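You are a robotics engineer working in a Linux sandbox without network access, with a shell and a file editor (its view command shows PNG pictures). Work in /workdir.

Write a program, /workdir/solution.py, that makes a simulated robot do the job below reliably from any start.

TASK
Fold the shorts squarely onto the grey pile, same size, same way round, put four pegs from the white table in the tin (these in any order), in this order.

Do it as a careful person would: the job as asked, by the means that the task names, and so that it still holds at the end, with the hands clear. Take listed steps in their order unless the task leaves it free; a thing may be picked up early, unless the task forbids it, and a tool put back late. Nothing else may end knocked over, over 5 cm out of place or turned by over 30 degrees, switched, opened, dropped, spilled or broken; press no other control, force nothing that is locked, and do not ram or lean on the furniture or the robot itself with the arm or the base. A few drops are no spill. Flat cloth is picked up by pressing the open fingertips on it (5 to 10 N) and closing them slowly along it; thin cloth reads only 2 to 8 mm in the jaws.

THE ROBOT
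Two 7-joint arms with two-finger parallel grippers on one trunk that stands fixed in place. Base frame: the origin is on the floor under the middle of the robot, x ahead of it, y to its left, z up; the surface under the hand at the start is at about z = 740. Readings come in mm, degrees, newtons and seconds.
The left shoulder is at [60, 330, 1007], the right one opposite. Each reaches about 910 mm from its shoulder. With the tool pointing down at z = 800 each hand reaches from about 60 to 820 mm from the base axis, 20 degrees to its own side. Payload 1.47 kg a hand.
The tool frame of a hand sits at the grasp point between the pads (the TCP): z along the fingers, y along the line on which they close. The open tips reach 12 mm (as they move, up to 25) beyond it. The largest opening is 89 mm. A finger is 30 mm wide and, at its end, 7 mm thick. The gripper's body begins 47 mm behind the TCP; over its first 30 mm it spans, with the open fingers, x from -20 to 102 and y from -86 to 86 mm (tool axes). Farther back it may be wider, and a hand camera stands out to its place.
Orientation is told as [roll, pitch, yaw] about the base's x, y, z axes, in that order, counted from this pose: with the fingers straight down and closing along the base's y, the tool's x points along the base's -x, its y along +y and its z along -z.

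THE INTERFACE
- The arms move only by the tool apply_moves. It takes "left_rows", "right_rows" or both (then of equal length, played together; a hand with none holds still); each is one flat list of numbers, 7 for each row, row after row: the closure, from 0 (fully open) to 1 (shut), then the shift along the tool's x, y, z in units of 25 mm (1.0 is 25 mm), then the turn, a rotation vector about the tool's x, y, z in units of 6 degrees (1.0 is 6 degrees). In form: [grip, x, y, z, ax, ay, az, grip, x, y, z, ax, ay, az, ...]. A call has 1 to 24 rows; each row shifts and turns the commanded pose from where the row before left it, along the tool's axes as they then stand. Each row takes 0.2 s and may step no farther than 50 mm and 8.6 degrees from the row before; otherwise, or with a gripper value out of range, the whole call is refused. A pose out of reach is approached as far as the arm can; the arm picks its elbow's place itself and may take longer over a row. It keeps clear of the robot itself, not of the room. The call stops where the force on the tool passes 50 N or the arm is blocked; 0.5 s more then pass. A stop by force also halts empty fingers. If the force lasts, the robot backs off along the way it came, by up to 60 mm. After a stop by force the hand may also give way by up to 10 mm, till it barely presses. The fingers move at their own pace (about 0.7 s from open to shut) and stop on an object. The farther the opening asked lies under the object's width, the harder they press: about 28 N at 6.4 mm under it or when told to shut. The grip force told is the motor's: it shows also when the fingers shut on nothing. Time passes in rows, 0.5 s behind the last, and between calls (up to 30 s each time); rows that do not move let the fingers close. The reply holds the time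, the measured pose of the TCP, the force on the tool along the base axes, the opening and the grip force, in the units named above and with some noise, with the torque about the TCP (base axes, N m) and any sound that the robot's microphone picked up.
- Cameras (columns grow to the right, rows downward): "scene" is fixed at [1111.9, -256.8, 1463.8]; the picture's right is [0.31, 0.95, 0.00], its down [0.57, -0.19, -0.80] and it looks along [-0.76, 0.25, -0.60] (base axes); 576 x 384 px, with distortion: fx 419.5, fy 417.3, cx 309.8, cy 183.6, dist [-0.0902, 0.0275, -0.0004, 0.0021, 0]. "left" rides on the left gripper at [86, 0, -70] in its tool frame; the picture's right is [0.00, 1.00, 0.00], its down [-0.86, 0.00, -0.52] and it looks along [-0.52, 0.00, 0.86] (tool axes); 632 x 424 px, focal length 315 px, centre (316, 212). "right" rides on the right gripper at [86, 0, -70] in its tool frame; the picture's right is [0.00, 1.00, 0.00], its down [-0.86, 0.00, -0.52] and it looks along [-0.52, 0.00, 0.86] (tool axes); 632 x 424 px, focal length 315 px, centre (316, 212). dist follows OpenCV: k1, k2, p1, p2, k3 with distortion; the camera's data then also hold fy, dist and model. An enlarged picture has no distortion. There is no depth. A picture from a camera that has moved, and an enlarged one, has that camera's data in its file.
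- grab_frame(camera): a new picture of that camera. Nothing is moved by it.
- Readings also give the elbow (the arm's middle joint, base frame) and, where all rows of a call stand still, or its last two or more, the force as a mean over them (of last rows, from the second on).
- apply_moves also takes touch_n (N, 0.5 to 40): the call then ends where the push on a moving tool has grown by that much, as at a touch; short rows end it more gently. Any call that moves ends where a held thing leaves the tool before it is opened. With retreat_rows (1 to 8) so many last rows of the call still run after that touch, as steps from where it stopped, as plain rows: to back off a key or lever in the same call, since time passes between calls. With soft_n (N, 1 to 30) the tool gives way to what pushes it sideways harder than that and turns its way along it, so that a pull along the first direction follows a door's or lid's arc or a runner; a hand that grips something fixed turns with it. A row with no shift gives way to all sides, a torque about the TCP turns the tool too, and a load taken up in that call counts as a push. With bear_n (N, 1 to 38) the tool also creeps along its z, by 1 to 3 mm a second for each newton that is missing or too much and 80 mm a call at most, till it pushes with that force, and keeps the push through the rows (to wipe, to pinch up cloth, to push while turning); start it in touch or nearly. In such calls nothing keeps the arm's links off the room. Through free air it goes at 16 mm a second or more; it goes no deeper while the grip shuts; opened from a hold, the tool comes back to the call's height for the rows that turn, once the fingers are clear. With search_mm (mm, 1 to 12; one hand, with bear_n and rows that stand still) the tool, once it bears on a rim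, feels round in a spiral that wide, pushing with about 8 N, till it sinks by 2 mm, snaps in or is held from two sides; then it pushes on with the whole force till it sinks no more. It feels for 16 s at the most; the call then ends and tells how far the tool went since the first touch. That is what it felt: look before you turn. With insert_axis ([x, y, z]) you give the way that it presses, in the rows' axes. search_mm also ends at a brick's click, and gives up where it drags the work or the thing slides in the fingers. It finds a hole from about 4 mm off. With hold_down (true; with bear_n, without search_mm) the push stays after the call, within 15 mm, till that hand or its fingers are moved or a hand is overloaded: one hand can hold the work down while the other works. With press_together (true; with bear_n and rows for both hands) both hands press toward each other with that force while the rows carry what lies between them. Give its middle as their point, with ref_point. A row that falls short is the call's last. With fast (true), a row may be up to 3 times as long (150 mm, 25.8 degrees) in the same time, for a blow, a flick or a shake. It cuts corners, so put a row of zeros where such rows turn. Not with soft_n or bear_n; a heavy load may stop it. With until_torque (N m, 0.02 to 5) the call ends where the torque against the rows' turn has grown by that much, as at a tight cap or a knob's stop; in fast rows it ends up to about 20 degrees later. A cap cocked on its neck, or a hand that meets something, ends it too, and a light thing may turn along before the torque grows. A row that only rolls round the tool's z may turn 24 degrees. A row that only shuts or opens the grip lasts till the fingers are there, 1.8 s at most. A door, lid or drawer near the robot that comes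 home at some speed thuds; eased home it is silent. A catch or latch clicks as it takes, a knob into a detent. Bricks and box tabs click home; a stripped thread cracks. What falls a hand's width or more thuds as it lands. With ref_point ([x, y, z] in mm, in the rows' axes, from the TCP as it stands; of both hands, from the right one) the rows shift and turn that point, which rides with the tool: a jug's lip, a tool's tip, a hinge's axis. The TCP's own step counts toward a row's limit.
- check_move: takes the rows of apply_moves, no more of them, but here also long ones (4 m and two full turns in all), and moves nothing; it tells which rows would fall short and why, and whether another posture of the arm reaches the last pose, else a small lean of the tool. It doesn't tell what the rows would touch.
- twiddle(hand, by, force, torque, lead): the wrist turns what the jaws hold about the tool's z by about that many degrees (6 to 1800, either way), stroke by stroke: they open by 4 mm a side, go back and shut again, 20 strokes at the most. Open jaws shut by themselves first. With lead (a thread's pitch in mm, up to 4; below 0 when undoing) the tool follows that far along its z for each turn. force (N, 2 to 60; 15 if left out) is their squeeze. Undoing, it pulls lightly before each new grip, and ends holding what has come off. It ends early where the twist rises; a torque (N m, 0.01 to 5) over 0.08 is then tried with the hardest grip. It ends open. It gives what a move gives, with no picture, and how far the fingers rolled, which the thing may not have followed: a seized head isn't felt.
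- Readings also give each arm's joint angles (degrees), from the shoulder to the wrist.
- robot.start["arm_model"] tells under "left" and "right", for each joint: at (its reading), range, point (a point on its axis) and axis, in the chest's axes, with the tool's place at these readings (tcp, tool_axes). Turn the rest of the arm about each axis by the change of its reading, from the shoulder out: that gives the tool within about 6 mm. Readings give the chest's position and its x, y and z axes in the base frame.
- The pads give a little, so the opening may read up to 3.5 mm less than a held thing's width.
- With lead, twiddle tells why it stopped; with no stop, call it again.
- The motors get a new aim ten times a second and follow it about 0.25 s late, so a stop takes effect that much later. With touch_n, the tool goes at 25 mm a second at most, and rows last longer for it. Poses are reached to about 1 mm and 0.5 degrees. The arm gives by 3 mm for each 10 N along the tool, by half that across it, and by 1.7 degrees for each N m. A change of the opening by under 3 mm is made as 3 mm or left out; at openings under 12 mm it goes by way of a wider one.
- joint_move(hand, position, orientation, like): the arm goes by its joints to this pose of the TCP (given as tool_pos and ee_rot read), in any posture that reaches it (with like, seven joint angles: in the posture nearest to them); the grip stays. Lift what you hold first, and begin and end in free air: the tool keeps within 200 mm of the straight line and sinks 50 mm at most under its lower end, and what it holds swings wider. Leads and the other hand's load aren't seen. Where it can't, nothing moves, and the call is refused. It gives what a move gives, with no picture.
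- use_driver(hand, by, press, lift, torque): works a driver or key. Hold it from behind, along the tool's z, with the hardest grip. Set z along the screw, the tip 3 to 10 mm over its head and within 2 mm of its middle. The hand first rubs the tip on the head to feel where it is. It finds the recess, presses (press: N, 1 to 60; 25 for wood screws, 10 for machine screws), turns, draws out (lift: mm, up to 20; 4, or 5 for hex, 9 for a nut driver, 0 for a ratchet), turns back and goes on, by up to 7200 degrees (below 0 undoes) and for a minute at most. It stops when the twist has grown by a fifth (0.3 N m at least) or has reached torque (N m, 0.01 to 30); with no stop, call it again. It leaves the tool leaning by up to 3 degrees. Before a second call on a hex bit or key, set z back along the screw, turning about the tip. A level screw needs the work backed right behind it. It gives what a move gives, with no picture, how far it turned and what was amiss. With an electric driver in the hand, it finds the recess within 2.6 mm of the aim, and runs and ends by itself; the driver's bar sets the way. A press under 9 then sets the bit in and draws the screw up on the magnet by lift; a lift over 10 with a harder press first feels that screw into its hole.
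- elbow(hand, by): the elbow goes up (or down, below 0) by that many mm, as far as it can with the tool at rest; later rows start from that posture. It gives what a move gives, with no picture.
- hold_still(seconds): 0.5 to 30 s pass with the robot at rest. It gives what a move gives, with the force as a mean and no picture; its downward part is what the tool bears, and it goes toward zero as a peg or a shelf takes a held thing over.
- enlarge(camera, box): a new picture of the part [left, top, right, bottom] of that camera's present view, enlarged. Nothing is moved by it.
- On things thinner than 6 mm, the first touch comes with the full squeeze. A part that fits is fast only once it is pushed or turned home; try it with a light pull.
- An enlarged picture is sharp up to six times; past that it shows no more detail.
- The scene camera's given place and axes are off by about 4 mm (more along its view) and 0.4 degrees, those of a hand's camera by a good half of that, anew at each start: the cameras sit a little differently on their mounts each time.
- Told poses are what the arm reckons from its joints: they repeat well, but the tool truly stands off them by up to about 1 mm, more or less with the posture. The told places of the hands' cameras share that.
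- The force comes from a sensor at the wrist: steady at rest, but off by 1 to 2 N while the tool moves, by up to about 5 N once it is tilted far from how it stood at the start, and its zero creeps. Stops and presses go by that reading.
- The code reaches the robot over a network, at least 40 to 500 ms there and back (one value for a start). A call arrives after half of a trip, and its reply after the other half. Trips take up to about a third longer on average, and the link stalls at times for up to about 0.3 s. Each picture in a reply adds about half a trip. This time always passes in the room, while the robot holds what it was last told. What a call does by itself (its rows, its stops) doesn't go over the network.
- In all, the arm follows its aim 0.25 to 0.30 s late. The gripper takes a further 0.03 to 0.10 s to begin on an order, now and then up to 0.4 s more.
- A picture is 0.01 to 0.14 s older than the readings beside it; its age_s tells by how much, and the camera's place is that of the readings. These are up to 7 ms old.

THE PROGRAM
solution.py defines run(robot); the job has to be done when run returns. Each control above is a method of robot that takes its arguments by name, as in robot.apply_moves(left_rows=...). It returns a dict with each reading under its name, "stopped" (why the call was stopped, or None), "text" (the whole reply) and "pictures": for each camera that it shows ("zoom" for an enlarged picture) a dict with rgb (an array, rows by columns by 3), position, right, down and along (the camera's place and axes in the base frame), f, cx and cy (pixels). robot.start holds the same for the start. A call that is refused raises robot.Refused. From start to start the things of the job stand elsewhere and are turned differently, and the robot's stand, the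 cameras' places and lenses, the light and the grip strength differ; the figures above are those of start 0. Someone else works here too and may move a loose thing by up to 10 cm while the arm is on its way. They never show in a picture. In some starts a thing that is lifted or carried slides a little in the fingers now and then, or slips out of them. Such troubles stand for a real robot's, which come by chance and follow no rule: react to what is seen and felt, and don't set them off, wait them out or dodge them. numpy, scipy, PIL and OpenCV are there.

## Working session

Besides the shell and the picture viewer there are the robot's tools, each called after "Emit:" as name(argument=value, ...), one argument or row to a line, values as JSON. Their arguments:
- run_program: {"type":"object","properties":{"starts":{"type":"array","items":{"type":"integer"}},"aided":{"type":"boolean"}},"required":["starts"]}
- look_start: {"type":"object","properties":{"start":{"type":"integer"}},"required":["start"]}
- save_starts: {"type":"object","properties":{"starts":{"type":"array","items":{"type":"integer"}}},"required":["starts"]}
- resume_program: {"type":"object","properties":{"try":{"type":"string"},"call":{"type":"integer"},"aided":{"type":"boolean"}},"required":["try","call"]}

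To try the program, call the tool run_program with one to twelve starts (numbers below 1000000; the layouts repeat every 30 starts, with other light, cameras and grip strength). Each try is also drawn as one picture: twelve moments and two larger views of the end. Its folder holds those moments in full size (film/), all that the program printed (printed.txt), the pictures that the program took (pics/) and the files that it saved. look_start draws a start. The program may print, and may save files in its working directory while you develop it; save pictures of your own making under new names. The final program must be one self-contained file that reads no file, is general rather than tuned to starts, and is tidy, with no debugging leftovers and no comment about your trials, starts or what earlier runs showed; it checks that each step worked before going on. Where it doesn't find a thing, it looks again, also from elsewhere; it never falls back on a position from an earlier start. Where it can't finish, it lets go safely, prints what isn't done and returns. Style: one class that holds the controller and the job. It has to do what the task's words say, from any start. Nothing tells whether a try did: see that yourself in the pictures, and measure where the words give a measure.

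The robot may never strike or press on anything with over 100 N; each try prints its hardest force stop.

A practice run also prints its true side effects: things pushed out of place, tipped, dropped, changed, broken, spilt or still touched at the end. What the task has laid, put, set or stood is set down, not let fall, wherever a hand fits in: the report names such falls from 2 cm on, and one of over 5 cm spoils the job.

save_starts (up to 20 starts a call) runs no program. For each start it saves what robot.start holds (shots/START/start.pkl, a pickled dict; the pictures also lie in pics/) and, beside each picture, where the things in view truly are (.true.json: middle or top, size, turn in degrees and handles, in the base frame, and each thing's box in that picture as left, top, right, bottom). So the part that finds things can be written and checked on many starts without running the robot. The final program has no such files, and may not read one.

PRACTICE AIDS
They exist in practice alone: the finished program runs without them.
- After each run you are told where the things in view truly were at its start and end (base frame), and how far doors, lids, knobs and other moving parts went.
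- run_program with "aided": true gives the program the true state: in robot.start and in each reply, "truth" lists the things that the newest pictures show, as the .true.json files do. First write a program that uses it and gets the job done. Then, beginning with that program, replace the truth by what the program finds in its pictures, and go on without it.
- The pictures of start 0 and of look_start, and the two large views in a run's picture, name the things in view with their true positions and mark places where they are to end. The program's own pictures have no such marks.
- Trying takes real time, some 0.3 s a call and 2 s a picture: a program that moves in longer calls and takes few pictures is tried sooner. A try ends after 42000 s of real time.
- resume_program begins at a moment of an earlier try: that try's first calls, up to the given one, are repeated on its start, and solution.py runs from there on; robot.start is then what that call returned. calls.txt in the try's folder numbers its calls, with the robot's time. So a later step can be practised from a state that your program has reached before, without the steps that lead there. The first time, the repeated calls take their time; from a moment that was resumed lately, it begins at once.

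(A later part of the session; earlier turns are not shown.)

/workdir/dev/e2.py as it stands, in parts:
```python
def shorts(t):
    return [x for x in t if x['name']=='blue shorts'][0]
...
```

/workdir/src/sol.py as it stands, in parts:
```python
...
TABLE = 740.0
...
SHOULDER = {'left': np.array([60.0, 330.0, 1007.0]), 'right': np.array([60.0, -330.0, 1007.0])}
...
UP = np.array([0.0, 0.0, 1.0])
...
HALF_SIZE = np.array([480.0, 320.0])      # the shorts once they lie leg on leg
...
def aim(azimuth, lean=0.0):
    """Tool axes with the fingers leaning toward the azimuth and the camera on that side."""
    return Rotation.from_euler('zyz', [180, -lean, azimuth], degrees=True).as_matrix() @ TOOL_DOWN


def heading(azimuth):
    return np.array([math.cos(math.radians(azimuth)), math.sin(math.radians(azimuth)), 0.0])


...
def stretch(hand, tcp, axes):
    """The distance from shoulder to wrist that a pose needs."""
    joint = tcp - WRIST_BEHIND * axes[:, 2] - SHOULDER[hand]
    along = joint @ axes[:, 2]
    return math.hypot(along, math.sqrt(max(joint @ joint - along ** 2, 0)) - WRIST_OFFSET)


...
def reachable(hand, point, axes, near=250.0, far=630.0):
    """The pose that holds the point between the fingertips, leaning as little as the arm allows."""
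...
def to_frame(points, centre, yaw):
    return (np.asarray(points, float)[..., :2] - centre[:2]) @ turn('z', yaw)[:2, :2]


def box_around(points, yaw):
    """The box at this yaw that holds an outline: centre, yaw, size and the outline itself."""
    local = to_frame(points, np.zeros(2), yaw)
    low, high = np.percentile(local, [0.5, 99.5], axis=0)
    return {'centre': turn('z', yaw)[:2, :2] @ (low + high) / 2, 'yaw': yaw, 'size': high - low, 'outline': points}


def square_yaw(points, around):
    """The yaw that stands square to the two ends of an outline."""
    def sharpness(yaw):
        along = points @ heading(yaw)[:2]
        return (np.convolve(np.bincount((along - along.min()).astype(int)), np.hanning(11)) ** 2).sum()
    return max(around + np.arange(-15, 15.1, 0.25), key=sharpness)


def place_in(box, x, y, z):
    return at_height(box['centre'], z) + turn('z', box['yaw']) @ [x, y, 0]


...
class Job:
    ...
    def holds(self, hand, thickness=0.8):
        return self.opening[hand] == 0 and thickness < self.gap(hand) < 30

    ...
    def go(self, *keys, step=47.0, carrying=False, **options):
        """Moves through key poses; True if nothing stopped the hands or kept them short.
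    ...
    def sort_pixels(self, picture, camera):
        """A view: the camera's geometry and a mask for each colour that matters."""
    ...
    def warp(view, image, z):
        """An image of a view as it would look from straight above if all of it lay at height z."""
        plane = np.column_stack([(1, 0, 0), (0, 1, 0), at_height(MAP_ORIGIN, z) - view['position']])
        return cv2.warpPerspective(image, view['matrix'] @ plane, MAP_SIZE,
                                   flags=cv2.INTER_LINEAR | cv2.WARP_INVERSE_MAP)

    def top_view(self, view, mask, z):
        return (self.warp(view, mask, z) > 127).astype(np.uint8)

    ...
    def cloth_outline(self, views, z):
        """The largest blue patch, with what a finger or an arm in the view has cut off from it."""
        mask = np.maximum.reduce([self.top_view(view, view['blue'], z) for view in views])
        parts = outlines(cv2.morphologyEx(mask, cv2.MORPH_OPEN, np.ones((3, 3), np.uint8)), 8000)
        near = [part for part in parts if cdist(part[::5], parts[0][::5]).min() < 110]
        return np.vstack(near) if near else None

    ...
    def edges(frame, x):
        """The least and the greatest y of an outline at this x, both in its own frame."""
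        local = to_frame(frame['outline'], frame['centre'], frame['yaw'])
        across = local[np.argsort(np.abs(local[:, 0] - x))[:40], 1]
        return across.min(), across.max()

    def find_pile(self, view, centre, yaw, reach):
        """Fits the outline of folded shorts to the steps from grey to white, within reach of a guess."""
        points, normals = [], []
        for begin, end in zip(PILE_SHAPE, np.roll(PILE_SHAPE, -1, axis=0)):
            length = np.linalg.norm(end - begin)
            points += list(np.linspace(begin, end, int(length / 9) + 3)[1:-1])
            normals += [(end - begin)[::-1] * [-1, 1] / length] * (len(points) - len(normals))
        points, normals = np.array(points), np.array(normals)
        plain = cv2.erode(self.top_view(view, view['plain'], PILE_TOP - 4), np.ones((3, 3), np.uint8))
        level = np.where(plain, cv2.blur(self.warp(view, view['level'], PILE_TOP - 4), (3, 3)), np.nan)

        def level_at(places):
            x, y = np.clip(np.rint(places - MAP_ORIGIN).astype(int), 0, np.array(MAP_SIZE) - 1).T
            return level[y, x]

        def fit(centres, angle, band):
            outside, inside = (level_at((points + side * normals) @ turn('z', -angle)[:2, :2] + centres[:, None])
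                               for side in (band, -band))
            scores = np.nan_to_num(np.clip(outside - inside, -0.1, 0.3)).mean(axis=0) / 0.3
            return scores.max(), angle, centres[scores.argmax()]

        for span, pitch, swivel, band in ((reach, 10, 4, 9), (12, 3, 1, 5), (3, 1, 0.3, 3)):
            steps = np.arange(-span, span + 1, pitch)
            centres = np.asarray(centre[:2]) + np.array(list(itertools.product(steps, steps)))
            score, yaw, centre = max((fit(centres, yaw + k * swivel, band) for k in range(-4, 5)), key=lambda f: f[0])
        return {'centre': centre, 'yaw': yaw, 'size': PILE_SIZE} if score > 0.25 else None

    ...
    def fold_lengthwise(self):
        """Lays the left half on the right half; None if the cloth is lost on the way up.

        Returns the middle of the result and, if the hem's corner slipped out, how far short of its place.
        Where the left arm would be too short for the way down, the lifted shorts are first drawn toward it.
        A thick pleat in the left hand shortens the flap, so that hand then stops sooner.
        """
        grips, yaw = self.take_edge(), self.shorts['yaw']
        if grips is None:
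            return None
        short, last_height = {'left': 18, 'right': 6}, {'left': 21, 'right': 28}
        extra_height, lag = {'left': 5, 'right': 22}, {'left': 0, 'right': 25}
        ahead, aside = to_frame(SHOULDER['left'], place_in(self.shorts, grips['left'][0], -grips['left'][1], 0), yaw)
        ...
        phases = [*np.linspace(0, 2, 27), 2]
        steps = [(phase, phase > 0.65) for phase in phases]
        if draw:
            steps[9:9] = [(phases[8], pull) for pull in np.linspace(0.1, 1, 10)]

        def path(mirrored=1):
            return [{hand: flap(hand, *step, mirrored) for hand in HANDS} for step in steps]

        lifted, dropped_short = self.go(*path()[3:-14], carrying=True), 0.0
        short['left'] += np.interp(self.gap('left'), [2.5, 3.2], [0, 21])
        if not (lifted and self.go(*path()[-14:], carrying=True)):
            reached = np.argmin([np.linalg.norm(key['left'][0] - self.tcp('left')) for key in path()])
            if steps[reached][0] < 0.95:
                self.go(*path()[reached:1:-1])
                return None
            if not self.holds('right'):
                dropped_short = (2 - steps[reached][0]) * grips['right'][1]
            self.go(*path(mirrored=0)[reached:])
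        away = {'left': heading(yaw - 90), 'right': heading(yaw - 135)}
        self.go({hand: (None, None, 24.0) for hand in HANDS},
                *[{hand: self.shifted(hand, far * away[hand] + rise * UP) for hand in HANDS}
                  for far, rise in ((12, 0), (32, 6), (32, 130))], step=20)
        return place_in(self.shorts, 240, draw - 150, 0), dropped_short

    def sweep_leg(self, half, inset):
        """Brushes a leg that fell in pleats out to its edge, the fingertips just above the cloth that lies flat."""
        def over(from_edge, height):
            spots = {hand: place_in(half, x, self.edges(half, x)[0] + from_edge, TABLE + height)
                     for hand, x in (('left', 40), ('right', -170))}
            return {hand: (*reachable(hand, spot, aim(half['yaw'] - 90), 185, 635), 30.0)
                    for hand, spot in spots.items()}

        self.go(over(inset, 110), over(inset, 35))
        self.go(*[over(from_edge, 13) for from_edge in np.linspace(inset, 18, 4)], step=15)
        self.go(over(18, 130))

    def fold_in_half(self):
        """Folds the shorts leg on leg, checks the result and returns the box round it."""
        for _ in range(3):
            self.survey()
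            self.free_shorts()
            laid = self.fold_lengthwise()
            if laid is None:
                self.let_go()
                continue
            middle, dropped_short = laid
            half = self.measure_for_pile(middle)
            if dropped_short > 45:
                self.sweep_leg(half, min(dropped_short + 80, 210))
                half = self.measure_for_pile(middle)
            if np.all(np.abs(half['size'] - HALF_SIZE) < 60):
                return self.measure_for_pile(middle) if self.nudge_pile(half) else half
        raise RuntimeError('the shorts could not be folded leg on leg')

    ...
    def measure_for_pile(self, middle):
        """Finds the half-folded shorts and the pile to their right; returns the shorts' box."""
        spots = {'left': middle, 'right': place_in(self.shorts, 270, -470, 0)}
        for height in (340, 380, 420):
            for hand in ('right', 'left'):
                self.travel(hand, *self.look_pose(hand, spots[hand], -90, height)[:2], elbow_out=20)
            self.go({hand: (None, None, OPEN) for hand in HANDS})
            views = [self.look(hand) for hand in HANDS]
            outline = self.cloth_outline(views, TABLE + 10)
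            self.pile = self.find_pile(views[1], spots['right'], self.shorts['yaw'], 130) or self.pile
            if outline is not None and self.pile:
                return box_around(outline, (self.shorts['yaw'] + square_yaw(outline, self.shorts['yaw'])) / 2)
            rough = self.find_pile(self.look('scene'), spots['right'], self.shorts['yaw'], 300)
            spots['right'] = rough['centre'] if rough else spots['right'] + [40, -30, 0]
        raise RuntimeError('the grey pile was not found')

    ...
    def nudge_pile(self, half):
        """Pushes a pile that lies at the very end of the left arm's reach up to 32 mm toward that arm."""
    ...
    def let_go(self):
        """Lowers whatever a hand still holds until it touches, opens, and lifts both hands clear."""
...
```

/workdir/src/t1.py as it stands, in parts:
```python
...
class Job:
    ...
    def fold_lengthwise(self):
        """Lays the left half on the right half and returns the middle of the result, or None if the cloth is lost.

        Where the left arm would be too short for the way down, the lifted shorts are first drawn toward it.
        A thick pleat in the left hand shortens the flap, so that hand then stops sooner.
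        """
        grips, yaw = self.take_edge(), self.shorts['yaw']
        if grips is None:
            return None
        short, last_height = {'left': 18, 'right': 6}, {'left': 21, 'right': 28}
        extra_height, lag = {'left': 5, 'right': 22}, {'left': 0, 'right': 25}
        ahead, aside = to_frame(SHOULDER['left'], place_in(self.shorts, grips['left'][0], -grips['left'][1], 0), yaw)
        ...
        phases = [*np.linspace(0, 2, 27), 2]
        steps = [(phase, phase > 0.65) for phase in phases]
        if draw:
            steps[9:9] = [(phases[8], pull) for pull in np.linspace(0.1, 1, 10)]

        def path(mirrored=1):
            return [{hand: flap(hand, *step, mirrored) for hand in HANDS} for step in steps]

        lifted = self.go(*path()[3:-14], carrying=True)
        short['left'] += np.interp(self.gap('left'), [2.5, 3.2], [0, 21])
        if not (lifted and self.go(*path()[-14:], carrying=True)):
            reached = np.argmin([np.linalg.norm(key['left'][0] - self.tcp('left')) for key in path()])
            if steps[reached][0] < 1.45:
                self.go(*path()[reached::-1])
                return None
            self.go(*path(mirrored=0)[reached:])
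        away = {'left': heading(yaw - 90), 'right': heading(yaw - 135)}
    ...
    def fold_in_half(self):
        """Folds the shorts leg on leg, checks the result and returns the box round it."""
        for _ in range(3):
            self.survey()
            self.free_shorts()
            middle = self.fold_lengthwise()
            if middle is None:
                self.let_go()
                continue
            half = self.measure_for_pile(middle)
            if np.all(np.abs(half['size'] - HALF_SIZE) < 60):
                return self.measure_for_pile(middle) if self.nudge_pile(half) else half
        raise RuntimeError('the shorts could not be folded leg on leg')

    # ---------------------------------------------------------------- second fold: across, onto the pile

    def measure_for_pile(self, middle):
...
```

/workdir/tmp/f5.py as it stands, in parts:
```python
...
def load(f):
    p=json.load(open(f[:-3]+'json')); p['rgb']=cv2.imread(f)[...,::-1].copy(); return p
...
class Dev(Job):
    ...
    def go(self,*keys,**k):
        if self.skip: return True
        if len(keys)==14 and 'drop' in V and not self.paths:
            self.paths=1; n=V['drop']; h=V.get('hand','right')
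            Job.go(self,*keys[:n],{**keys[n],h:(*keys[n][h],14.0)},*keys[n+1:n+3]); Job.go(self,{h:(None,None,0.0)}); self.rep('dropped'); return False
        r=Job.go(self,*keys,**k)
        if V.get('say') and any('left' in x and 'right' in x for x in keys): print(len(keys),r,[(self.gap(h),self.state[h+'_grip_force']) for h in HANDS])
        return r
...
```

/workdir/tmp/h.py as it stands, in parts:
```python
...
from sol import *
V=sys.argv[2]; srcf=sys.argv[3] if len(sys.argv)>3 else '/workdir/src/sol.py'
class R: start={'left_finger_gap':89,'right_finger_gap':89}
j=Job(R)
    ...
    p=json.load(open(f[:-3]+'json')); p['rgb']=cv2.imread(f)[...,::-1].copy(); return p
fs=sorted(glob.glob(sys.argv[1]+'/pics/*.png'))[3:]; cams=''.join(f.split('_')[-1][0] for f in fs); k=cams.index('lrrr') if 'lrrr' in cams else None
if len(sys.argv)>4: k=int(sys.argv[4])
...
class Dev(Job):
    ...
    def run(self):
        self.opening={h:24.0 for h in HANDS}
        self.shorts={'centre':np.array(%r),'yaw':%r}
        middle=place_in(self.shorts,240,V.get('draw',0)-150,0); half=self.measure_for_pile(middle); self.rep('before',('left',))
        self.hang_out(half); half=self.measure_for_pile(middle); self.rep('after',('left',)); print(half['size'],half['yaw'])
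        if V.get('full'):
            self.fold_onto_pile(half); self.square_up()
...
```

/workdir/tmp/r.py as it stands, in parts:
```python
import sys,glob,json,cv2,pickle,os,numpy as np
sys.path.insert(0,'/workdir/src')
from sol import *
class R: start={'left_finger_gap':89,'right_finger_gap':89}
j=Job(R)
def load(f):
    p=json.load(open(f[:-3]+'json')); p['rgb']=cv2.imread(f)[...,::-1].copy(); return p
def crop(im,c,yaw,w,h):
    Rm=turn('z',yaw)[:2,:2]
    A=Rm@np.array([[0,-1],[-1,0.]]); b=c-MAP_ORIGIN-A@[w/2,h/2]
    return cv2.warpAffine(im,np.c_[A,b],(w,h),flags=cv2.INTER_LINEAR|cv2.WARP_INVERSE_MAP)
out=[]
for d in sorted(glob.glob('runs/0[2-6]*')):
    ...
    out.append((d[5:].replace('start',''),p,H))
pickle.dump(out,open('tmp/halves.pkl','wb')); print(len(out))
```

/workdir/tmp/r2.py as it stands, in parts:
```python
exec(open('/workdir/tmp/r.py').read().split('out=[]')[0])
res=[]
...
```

View /workdir/tmp/a1.png

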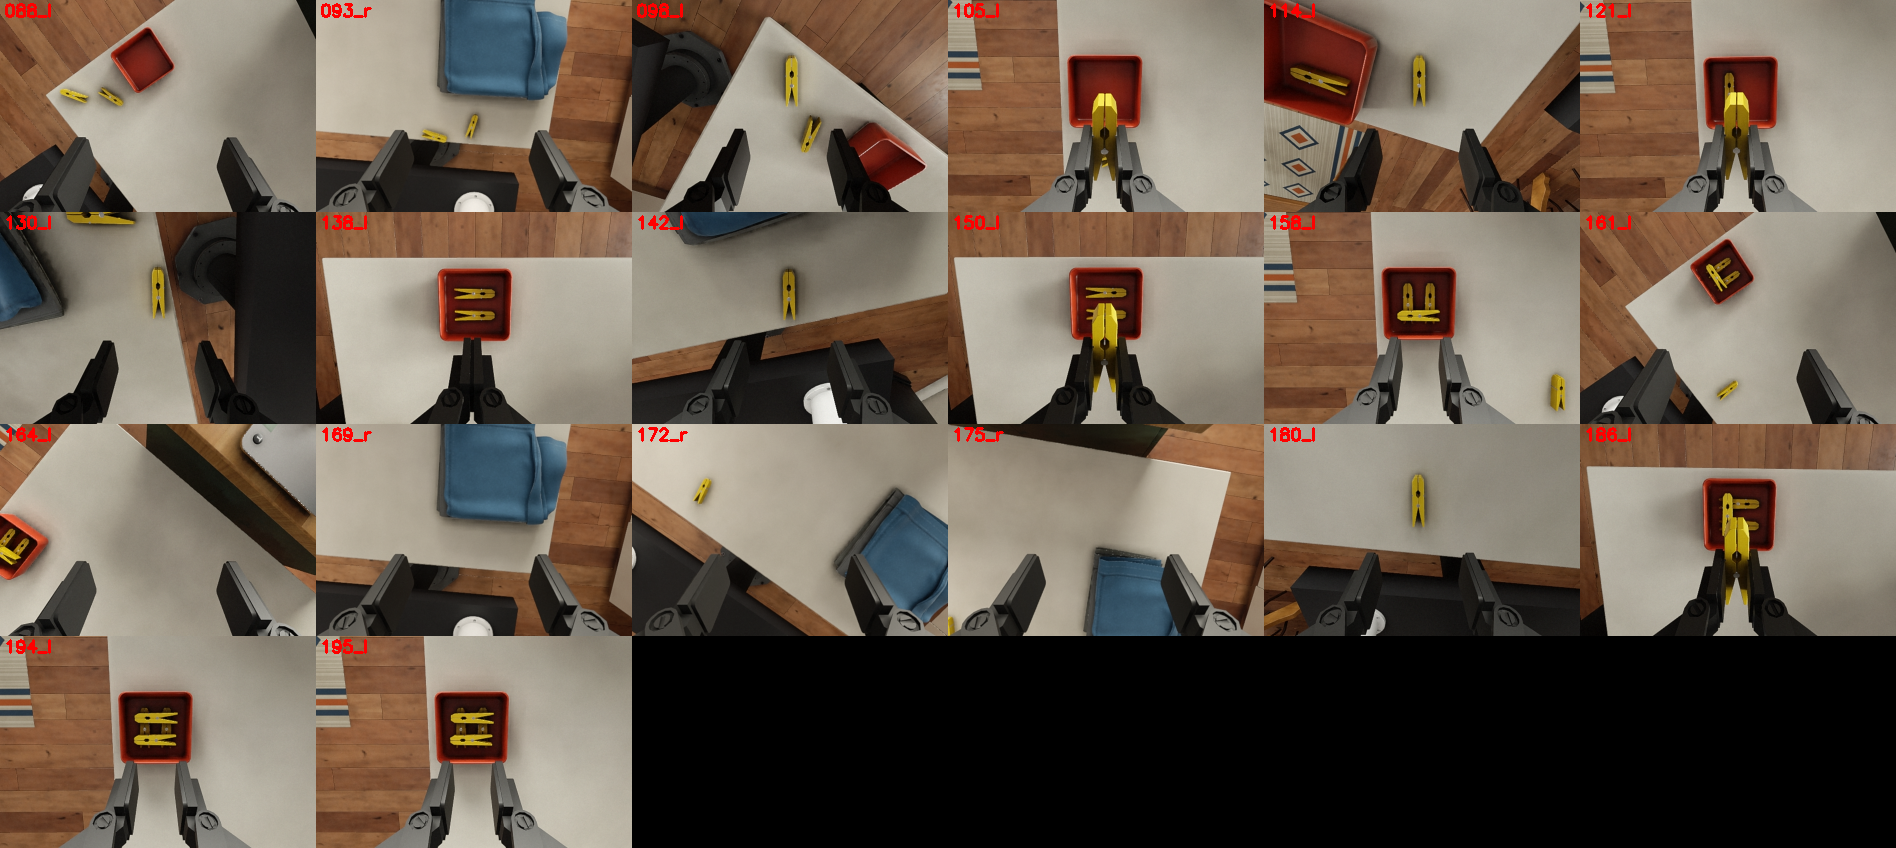

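View /workdir/tmp/a2.png

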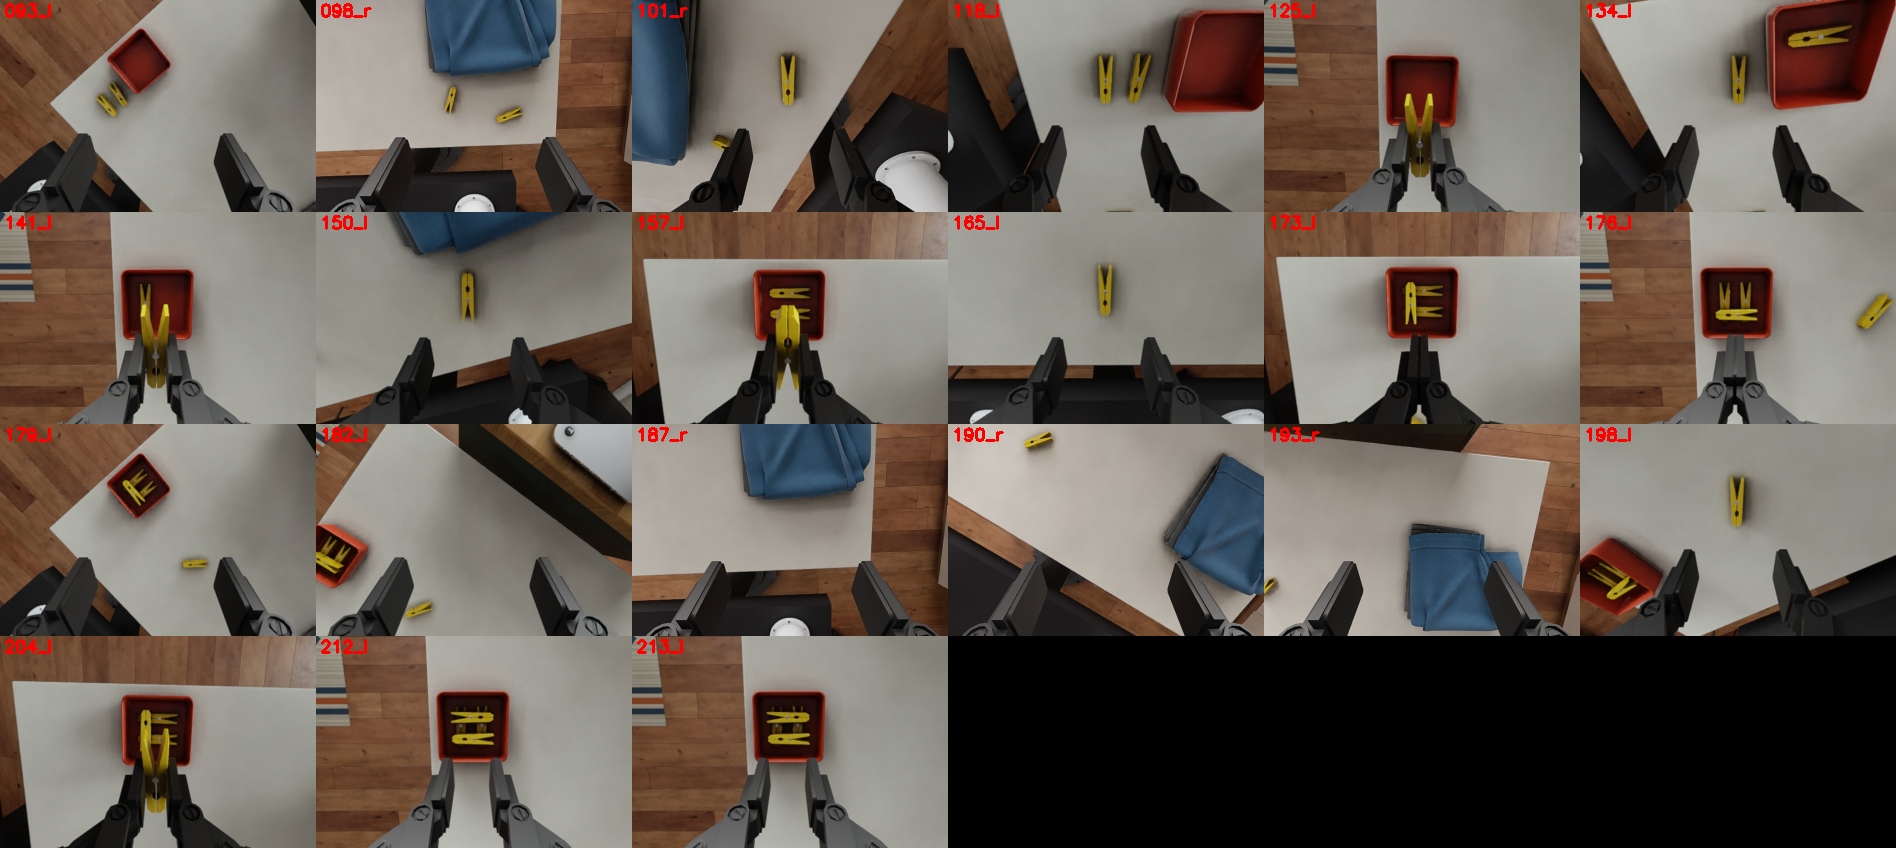

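```bash
cd /workdir; sed -i "s/if len(keys)==14 and 'drop' in V/if len(keys)==V.get('part',14) and 'drop' in V/" tmp/f5.py; python tmp/f5.py runs/065_start162194 "dict(part=11,drop=3,back=1)"
```

```text
resume at 29
```

Emit:
resume_program(
  try="065_start162194",
  call=29,
  aided=true,
)

```text
start 162194: the program ran to its end; ended at 85 s after 13 calls; force stops 0; side effects: none; picture: runs/089_start162194/film.png
truly, at the start (base frame, mm): blue shorts middle [463.0, 70.0, 742.0], its own corners (two of the hem, then the upper outer ends) [[225.0, 388.0, 745.0], [225.0, -248.0, 745.0], [705.0, -128.0, 746.0], [704.0, 265.0, 750.0]], the middle of its top edge [705.0, 70.0, 742.0], 100% lying open; peg middle [247.0, -280.0, 748.0], turned -13.0 degrees; peg tin top [460.0, 427.0, 744.0], turned -90.0 degrees; peg middle [211.0, 457.0, 748.0], turned 98.0 degrees; peg middle [239.0, -461.0, 748.0], turned 45.0 degrees; peg middle [293.0, 405.0, 748.0], turned -178.0 degrees; tin middle [460.0, 427.0, 763.0], turned -90.0 degrees; folded grey shorts middle [477.0, -402.0, 764.0], turned -88.0 degrees; folded grey shorts middle [482.0, -395.0, 748.0], turned -91.0 degrees
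truly, at the end (base frame, mm): blue shorts middle [472.0, 73.0, 744.0], its own corners (two of the hem, then the upper outer ends) [[318.0, 398.0, 755.0], [229.0, -244.0, 744.0], [703.0, -120.0, 745.0], [694.0, 274.0, 749.0]], the middle of its top edge [702.0, 79.0, 742.0], 95% lying open; peg middle [247.0, -280.0, 748.0], turned -13.0 degrees; peg tin top [463.0, 456.0, 744.0], turned -90.0 degrees; peg middle [211.0, 457.0, 748.0], turned 98.0 degrees; peg middle [239.0, -461.0, 748.0], turned 45.0 degrees; peg middle [293.0, 410.0, 748.0], turned 174.0 degrees; tin middle [463.0, 456.0, 762.0], turned -90.0 degrees; folded grey shorts middle [477.0, -402.0, 764.0], turned -88.0 degrees
truly, parts that move: kitchen scale tare button slides from 0 (shut) to 2 (open) mm: -0 at the start, -0 to -0 on the way, -0 at the end
dropped top 875.0 [[86, 323], [-5, -318], [469, -196], [457, 115]] [470.0, 3.0] [(2.4, 27.9), (0.0, 22.6)]
back top 778.0 [[86, 323], [-5, -318], [469, -196], [462, 198]] [469.0, 3.0] [(88.8, 0.0), (88.8, 0.1)]
```

```bash
cd /workdir; grep -v '^      T' runs/089_*/log.txt | cut -c1-250 | sed -n 4,20p; python - <<'E'
import pickle,glob,cv2,numpy as np
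fs=sorted(glob.glob('/workdir/runs/089_*/rep_*.pkl'),key=lambda f:int(f.split('_')[-1][:-4]))
cv2.imwrite('/workdir/tmp/a.png',np.hstack([cv2.resize(pickle.load(open(f,'rb'))[0]['rgb'][...,::-1],(576,384)) for f in fs]))
E
python tmp/f5.py runs/065_start162194 "dict(drop=2,full=1)"
```

```text
[1] fold_lengthwise>take_edge t=62.2  | l [609,261,779] f=[0,0,0] gap=2.4 q=[-26,34,37,107,-26,48,5] | r [260,368,779] f=[0,0,-1] gap=8.7 q=[30,62,52,90,-82,21,36]
[2] fold_lengthwise t=65.0  | l [611,190,864] f=[0,0,0] gap=2.4 q=[-20,29,41,99,-21,60,8] | r [259,250,926] f=[0,0,0] gap=13.5 q=[-4,35,72,122,-72,11,35]
[3] fold_lengthwise t=67.0  | r [259,250,927] f=[0,0,0] gap=0.0 q=[-4,35,73,122,-72,11,35]
[4] fold_lengthwise>rep pic scene
[5] fold_lengthwise t=69.8  | l [611,269,766] f=[0,0,0] gap=2.4 q=[-26,35,36,107,-28,47,5] | r [256,365,772] f=[0,0,0] gap=0.0 q=[31,61,48,92,-86,16,41]
[6] let_go t=72.0  | l [611,270,751] f=[0,0,0] gap=2.4 q=[-25,37,35,107,-29,45,6]
[7] let_go t=73.5  | l [611,270,751] f=[0,0,0] gap=34.5 q=[-25,37,35,107,-29,45,6]
[8] let_go t=75.7  | l [610,269,890] f=[0,0,0] gap=34.5 q=[-29,24,41,101,-18,62,-1] | r [257,365,889] f=[0,0,0] gap=0.0 q=[23,53,62,95,-71,27,29]
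[9]  JM t=78.6  | r [473,-90,1072] f=[0,0,0] gap=0.0 q=[55,12,-19,81,-14,100,125]
[10]  JM t=81.8  | l [473,241,1073] f=[0,0,0] gap=34.5 q=[22,-5,2,102,-20,92,114]
[11]  t=83.5  | l [473,240,1073] f=[0,0,0] gap=88.8 q=[22,-5,2,102,-20,92,114] | r [473,-89,1072] f=[0,0,0] gap=88.8 q=[55,12,-19,81,-14,101,125]
[12] rep pic left
[13] rep pic right
resume at 29
```

View /workdir/tmp/a.png

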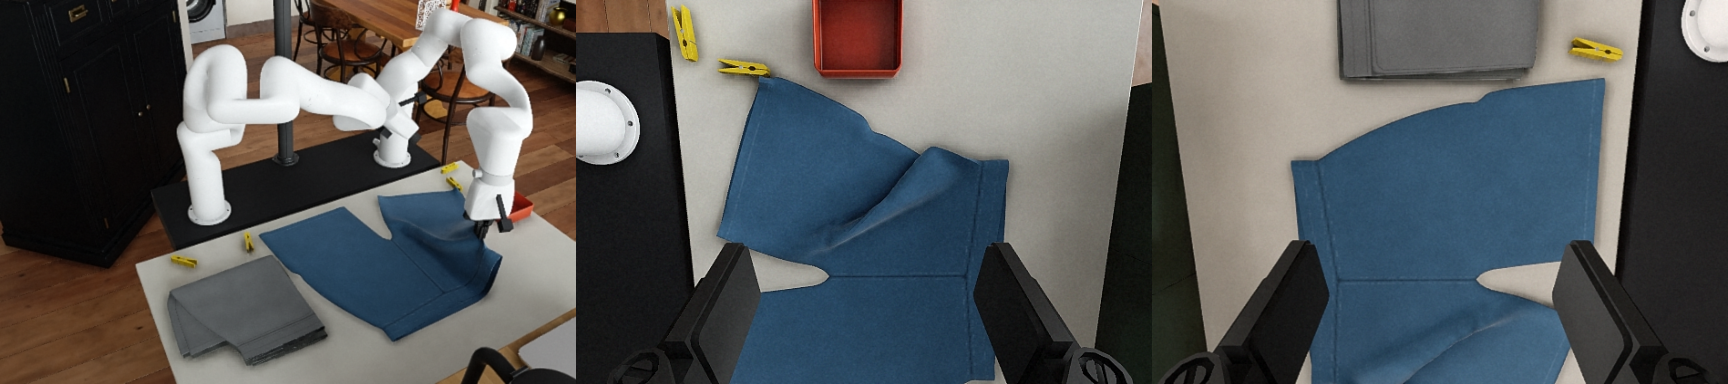

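```bash
cd /workdir; sed -i "s/self.hang_out(half)/self.sweep_leg(half,V.get('inset',170))/" tmp/h.py; python tmp/h.py runs/088_start186119 "dict(full=1)"
```

```text
resume at 39
```

Emit:
resume_program(
  try="088_start186119",
  call=39,
  aided=true,
)

```text
start 186119: the program ran to its end; ended at 157 s after 33 calls; force stops 0; side effects: none; picture: runs/090_start186119/film.png
truly, at the start (base frame, mm): blue shorts middle [563.0, 70.0, 742.0], its own corners (two of the hem, then the upper outer ends) [[325.0, 388.0, 744.0], [325.0, -248.0, 745.0], [805.0, -128.0, 746.0], [804.0, 265.0, 750.0]], the middle of its top edge [805.0, 70.0, 742.0], 100% lying open; peg middle [373.0, -439.0, 748.0], turned -69.0 degrees; peg tin top [560.0, 427.0, 744.0], turned -90.0 degrees; peg middle [454.0, 430.0, 748.0], turned 82.0 degrees; peg middle [424.0, -277.0, 748.0], turned 162.0 degrees; peg middle [407.0, 423.0, 748.0], turned 89.0 degrees; tin middle [560.0, 427.0, 763.0], turned -90.0 degrees; folded grey shorts middle [634.0, -388.0, 764.0], turned -88.0 degrees; folded grey shorts middle [640.0, -381.0, 748.0], turned -90.0 degrees
truly, at the end (base frame, mm): blue shorts middle [622.0, -375.0, 782.0], its own corners (two of the hem, then the upper outer ends) [[677.0, -532.0, 774.0], [714.0, -544.0, 758.0], [770.0, -417.0, 775.0], [770.0, -411.0, 792.0]], the middle of its top edge [753.0, -224.0, 787.0], 31% lying open; peg middle [373.0, -439.0, 748.0], turned -69.0 degrees; peg tin top [557.0, 454.0, 744.0], turned -90.0 degrees; peg middle [454.0, 430.0, 748.0], turned 82.0 degrees; peg middle [424.0, -277.0, 748.0], turned 162.0 degrees; peg middle [408.0, 429.0, 748.0], turned 89.0 degrees; folded grey shorts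 middle [634.0, -388.0, 764.0], turned -88.0 degrees; folded grey shorts middle [640.0, -381.0, 748.0], turned -90.0 degrees; tin middle [557.0, 454.0, 762.0], turned -90.0 degrees
before top 781.0 [[24, -266], [-4, -316], [474, -194], [468, -182]] [472.0, 4.0] [88.8, 88.5]
after top 764.0 [[18, -324], [-4, -316], [474, -194], [472, -194]] [472.0, -4.0] [88.8, 88.5]
[481.26870208 323.61980262] 0.05508646436451109
```

```bash
cd /workdir; python tmp/h.py runs/088_start461584 "dict(full=1)"
```

```text
resume at 45
```

Emit:
resume_program(
  try="088_start461584",
  call=45,
  aided=true,
)

```text
start 461584: the program ran to its end; ended at 145 s after 33 calls; force stops 0; side effects: none; picture: runs/091_start461584/film.png
truly, at the start (base frame, mm): blue shorts middle [563.0, 120.0, 742.0], its own corners (two of the hem, then the upper outer ends) [[325.0, 438.0, 745.0], [325.0, -198.0, 745.0], [805.0, -79.0, 746.0], [804.0, 315.0, 750.0]], the middle of its top edge [805.0, 120.0, 742.0], 100% lying open; peg middle [339.0, -300.0, 748.0], turned 167.0 degrees; peg tin top [560.0, 477.0, 744.0], turned -90.0 degrees; peg middle [299.0, -194.0, 748.0], turned 78.0 degrees; peg middle [354.0, 541.0, 748.0], turned -54.0 degrees; peg middle [435.0, 471.0, 748.0], turned 104.0 degrees; tin middle [560.0, 477.0, 763.0], turned -90.0 degrees
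truly, at the end (base frame, mm): blue shorts middle [557.0, -344.0, 781.0], its own corners (two of the hem, then the upper outer ends) [[645.0, -513.0, 775.0], [649.0, -500.0, 790.0], [688.0, -356.0, 773.0], [698.0, -405.0, 789.0]], the middle of its top edge [690.0, -213.0, 800.0], 32% lying open; peg middle [339.0, -300.0, 748.0], turned 167.0 degrees; peg tin top [564.0, 504.0, 744.0], turned -90.0 degrees; peg middle [299.0, -194.0, 748.0], turned 78.0 degrees; folded grey shorts middle [568.0, -356.0, 764.0], turned -88.0 degrees; folded grey shorts middle [574.0, -349.0, 748.0], turned -90.0 degrees; tin middle [564.0, 504.0, 762.0], turned -90.0 degrees
before top 772.0 [[36, -308], [-10, -328], [461, -180], [444, -220]] [442.0, -25.0] [88.3, 88.8]
after top 773.0 [[-3, -356], [-10, -328], [461, -180], [443, -223]] [441.0, -29.0] [88.8, 88.3]
[490.57557582 334.96534383] 1.8192623495540472
```

```bash
cd /workdir; python tmp/tv.py 090 091; python tmp/hv.py 090 091; python tmp/h.py runs/088_start716569 "dict(full=0)"
```

```text
090_start186119 pile [634.0, -388.0, 764.0] -88.0 n,r,f,l [-1.  2. -1.  3.] size [-2.  5.] top 802.0 [[38, -145], [75, -159], [135, -34], [135, -28]] [125. 160.]
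091_start461584 pile [568.0, -356.0, 764.0] -88.0 n,r,f,l [-6.  9. -4. -4.] size [-10.   6.] top 800.0 [[71, -160], [76, -147], [120, -4], [128, -54]] [127. 139.]
resume at 37
```

View /workdir/tmp/a.png

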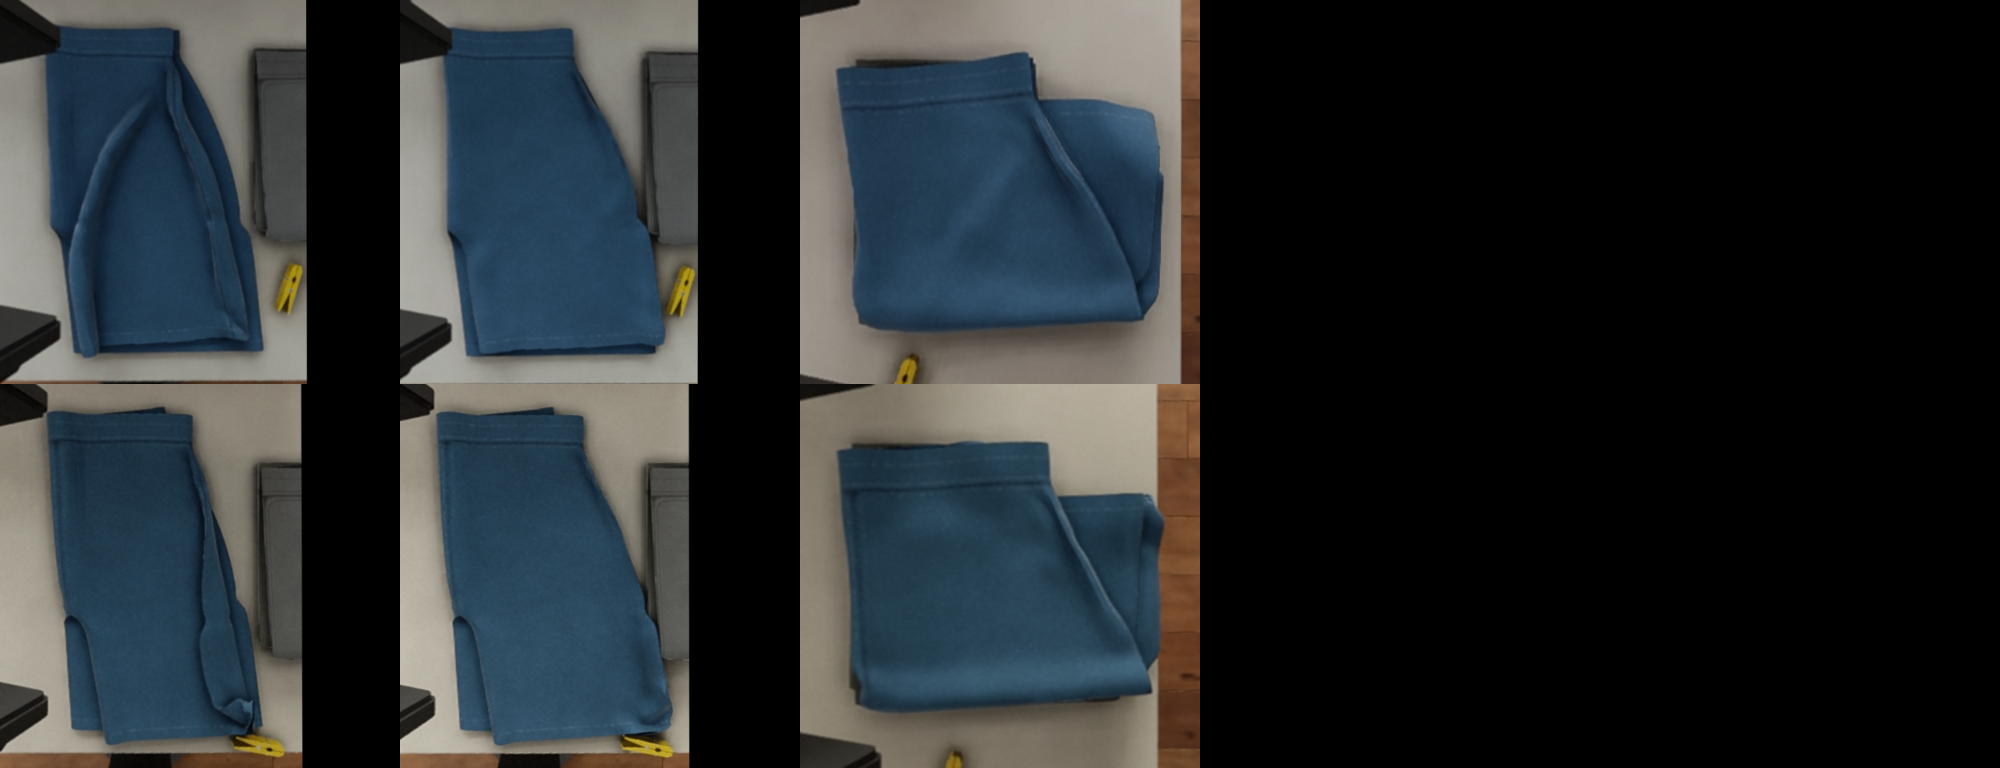

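Emit:
resume_program(
  try="088_start716569",
  call=37,
  aided=true,
)

```text
start 716569: the program ran to its end; ended at 100 s after 15 calls; force stops 0; side effects: none; picture: runs/092_start716569/film.png
truly, at the start (base frame, mm): blue shorts middle [563.0, 20.0, 742.0], its own corners (two of the hem, then the upper outer ends) [[326.0, 338.0, 744.0], [325.0, -298.0, 745.0], [805.0, -179.0, 746.0], [804.0, 215.0, 750.0]], the middle of its top edge [805.0, 20.0, 742.0], 100% lying open; peg middle [378.0, 407.0, 748.0], turned -92.0 degrees; peg tin top [560.0, 377.0, 744.0], turned -90.0 degrees; peg middle [438.0, 407.0, 748.0], turned 89.0 degrees; peg middle [376.0, -333.0, 748.0], turned -16.0 degrees; peg middle [358.0, -417.0, 748.0], turned 150.0 degrees; tin middle [560.0, 377.0, 763.0], turned -90.0 degrees
truly, at the end (base frame, mm): blue shorts middle [561.0, -110.0, 745.0], its own corners (two of the hem, then the upper outer ends) [[359.0, -289.0, 762.0], [328.0, -292.0, 742.0], [802.0, -159.0, 743.0], [795.0, -155.0, 758.0]], the middle of its top edge [792.0, 35.0, 751.0], 51% lying open; peg middle [378.0, 407.0, 748.0], turned -92.0 degrees; peg tin top [563.0, 403.0, 744.0], turned -90.0 degrees; peg middle [438.0, 407.0, 748.0], turned 89.0 degrees; peg middle [376.0, -333.0, 748.0], turned -16.0 degrees; peg middle [358.0, -417.0, 748.0], turned 150.0 degrees; folded grey shorts middle [594.0, -449.0, 764.0], turned -86.0 degrees; folded grey shorts middle [599.0, -443.0, 748.0], turned -89.0 degrees
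before top 767.0 [[27, -304], [-8, -317], [466, -186], [455, -170]] [456.0, 13.0] [88.4, 88.8]
after top 766.0 [[23, -315], [-8, -317], [466, -186], [459, -181]] [457.0, 9.0] [88.8, 88.4]
[477.60274286 321.03215155] 1.373084191999069
```

```bash
cd /workdir; python tmp/h.py runs/054_start777055 "dict(full=0,draw=60)"; python - <<'E'
import sys; sys.path.insert(0,'/workdir/src')
from sol import *
for y in (-130,-30,20,70,120):
  for x0 in (225,325,375):
    ahead,aside=to_frame(SHOULDER['left'],np.array([x0+395,y-205,0]),0)
    draw=max(aside-math.sqrt(max(885**2-ahead**2,0)),0)
    out=[]
    for hand,x,w in (('left',280,265),('right',70,310)):
      for ins in (170,18):
        p=np.array([x0+x,y+draw-w+ins,753.]); tcp,ax=reachable(hand,p,aim(-90),185,635)
        lo=min((tcp+24.4*ax[:,2]+a*12*ax[:,0]+b*18*ax[:,1])[2] for a in(1,-1) for b in (1,-1))
        out.append((round(math.degrees(math.acos(-ax[2,2]))),round(float(lo-740),1),round(stretch(hand,tcp,ax))))
    print(x0,y,round(draw),out)
E
```

```text
resume at 36
225 -130 0 [(1, 10.2, 631), (31, 0.8, 635), (4, 9.2, 187), (2, 9.9, 187)]
325 -130 75 [(4, 9.1, 631), (31, 0.2, 634), (0, 10.6, 286), (0, 10.6, 260)]
375 -130 137 [(4, 9.1, 633), (28, 0.9, 633), (0, 10.6, 357), (0, 10.6, 312)]
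225 -30 0 [(0, 10.6, 561), (10, 7.1, 631), (0, 10.6, 209), (6, 8.7, 189)]
325 -30 0 [(0, 10.6, 634), (25, 2.0, 635), (0, 10.6, 296), (0, 10.6, 260)]
375 -30 37 [(4, 9.1, 633), (28, 0.9, 633), (0, 10.6, 357), (0, 10.6, 312)]
225 20 0 [(0, 10.6, 526), (1, 10.2, 632), (0, 10.6, 240), (4, 9.2, 186)]
325 20 0 [(0, 10.6, 603), (16, 4.9, 632), (0, 10.6, 320), (0, 10.6, 264)]
375 20 0 [(2, 9.8, 635), (25, 1.8, 634), (0, 10.6, 363), (0, 10.6, 314)]
225 70 0 [(0, 10.6, 493), (0, 10.6, 599), (0, 10.6, 275), (1, 10.2, 188)]
325 70 0 [(0, 10.6, 575), (8, 7.7, 632), (0, 10.6, 348), (0, 10.6, 276)]
375 70 0 [(0, 10.6, 617), (16, 4.8, 635), (0, 10.6, 389), (0, 10.6, 324)]
225 120 0 [(0, 10.6, 464), (0, 10.6, 562), (0, 10.6, 313), (0, 10.6, 208)]
325 120 0 [(0, 10.6, 549), (1, 10.2, 631), (0, 10.6, 381), (0, 10.6, 295)]
375 120 0 [(0, 10.6, 593), (9, 7.3, 633), (0, 10.6, 419), (0, 10.6, 340)]
```

```bash
cd /workdir; python - <<'E'
s=open('src/sol_v13.py').read()
def rep(old,new):
    global s
    assert s.count(old)==1,(s.count(old),old)
    s=s.replace(old,new)
rep('''        """Lays the left half on the right half; None if the cloth is lost on the way up.

        Returns the middle of the result and, if the hem's corner slipped out, how far short of its place.
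''','''        """Lays the left half on the right half and returns the middle of the result, or None if the cloth is lost.

''')
rep("lifted, dropped_short = self.go(*path()[3:-14], carrying=True), 0.0","lifted = self.go(*path()[3:-14], carrying=True)")
rep('''            if not self.holds('right'):
                dropped_short = (2 - steps[reached][0]) * grips['right'][1]
''','')
rep("draw - 150, 0), dropped_short","draw - 150, 0)")
rep(s[s.index("    def sweep_leg(self"):s.index("    def fold_in_half(self")],'''    def smooth_out(self, half):
        """Brushes pleats out toward the open edge, with the fingertips just above the cloth that lies flat."""
        def over(inset, height):
            key = {}
            for hand, x in (('left', 40), ('right', -170)):
                spot = place_in(half, x, self.edges(half, x)[0] + inset, TABLE + height)
                tcp, axes = reachable(hand, spot, aim(half['yaw'] - 90), 185, 635)
                key[hand] = tcp + np.abs(axes[2, :2]) @ [12, 18] * UP, axes, 30.0
            return key

        self.go(over(170, 110), over(170, 35))
        self.go(*[over(inset, 13) for inset in np.linspace(170, 18, 5)], step=15)
        self.go(over(18, 130))

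''')
rep(s[s.index("            laid = self.fold_lengthwise()"):s.index("        raise RuntimeError('the shorts could not be folded leg on leg')")],'''            middle = self.fold_lengthwise()
            if middle is None:
                self.let_go()
                continue
            half = self.measure_for_pile(middle)
            if np.all(np.abs(half['size'] - HALF_SIZE) < 60):
                if half['pleated']:
                    self.smooth_out(half)
                    half = self.measure_for_pile(middle)
                return self.measure_for_pile(middle) if self.nudge_pile(half) else half
''')
rep('''                return box_around(outline, (self.shorts['yaw'] + square_yaw(outline, self.shorts['yaw'])) / 2)
''','''                yaw = (self.shorts['yaw'] + square_yaw(outline, self.shorts['yaw'])) / 2
                return {**box_around(outline, yaw), 'pleated': self.pleat_length(views[0], yaw) > 150}
''')
rep('''    def find_pile(self, view''','''    def pleat_length(self, view, yaw):
        """How far the sharp shadows of ridges and stray edges run along this yaw, well inside the cloth."""
        cloth = cv2.morphologyEx(self.top_view(view, view['blue'], TABLE + 10), cv2.MORPH_CLOSE, np.ones((15, 15)))
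        slope = np.hypot(*np.gradient(cv2.GaussianBlur(self.warp(view, view['level'], TABLE + 10), (0, 0), 1.2)))
        sharp = np.argwhere((slope > 0.035) & (cv2.distanceTransform(cloth, cv2.DIST_L2, 5) > 40))[:, ::-1]
        return len(np.unique(np.rint(sharp @ heading(yaw)[:2])))

    def find_pile(self, view''')
open('src/sol.py','w').write(s)
E
awk 'length>120' src/sol.py
cat > tmp/r3.py <<'E'
exec(open('/workdir/tmp/r.py').read().split('out=[]')[0])
H=pickle.load(open('tmp/halves.pkl','rb'))
H=[h for h in H if int(h[0][:3]) in (35,50,54,55,65)]
for d in sorted(glob.glob('runs/088_*')):
    fs=sorted(glob.glob(d+'/pics/*.png'))[3:]; cams=''.join(f.split('_')[-1][0] for f in fs)
    p=load(fs[cams.index('lrrr')]); v=j.sort_pixels(p,'left'); o=j.cloth_outline([v],TABLE+10)
    H.append((d[5:].replace('start',''),p,box_around(o,square_yaw(o,0)/2)))
res=[]
for n,p,h in H:
    v=j.sort_pixels(p,'left'); L=j.pleat_length(v,h['yaw'])
    im=cv2.resize(crop(j.warp(v,p['rgb'],TABLE+10),h['centre'],h['yaw'],380,520)[...,::-1],(166,227),interpolation=cv2.INTER_AREA)
    cv2.putText(im,f'{n[4:]} {L}',(2,14),0,0.45,(0,255,255),1); res.append((L,im))
res.sort(key=lambda r:-r[0]); t=[r[1] for r in res][:48]; print([r[0] for r in res])
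cv2.imwrite('tmp/a.png',np.vstack([np.hstack(t[i:i+12]) for i in range(0,48,12)]))
E
python tmp/r3.py; sed -i "s/self.sweep_leg(half,V.get('inset',170))/self.smooth_out(half)/; s/print(half\['size'\],half\['yaw'\])/print(half['size'],half['yaw'],half['pleated'])/" tmp/h.py; python tmp/h.py runs/050_start200176 "dict(full=1)"
```

```text
[375, 375, 359, 330, 324, 307, 303, 301, 290, 280, 278, 257, 254, 201, 180, 177, 176, 172, 168, 147, 147, 141, 108, 103, 99, 97, 92, 92, 90, 82, 79, 79, 74, 68, 67, 58, 47, 46, 45, 45, 42, 34, 32, 32, 30, 20, 18, 15, 12, 11, 10, 9, 9, 8]
resume at 18
```

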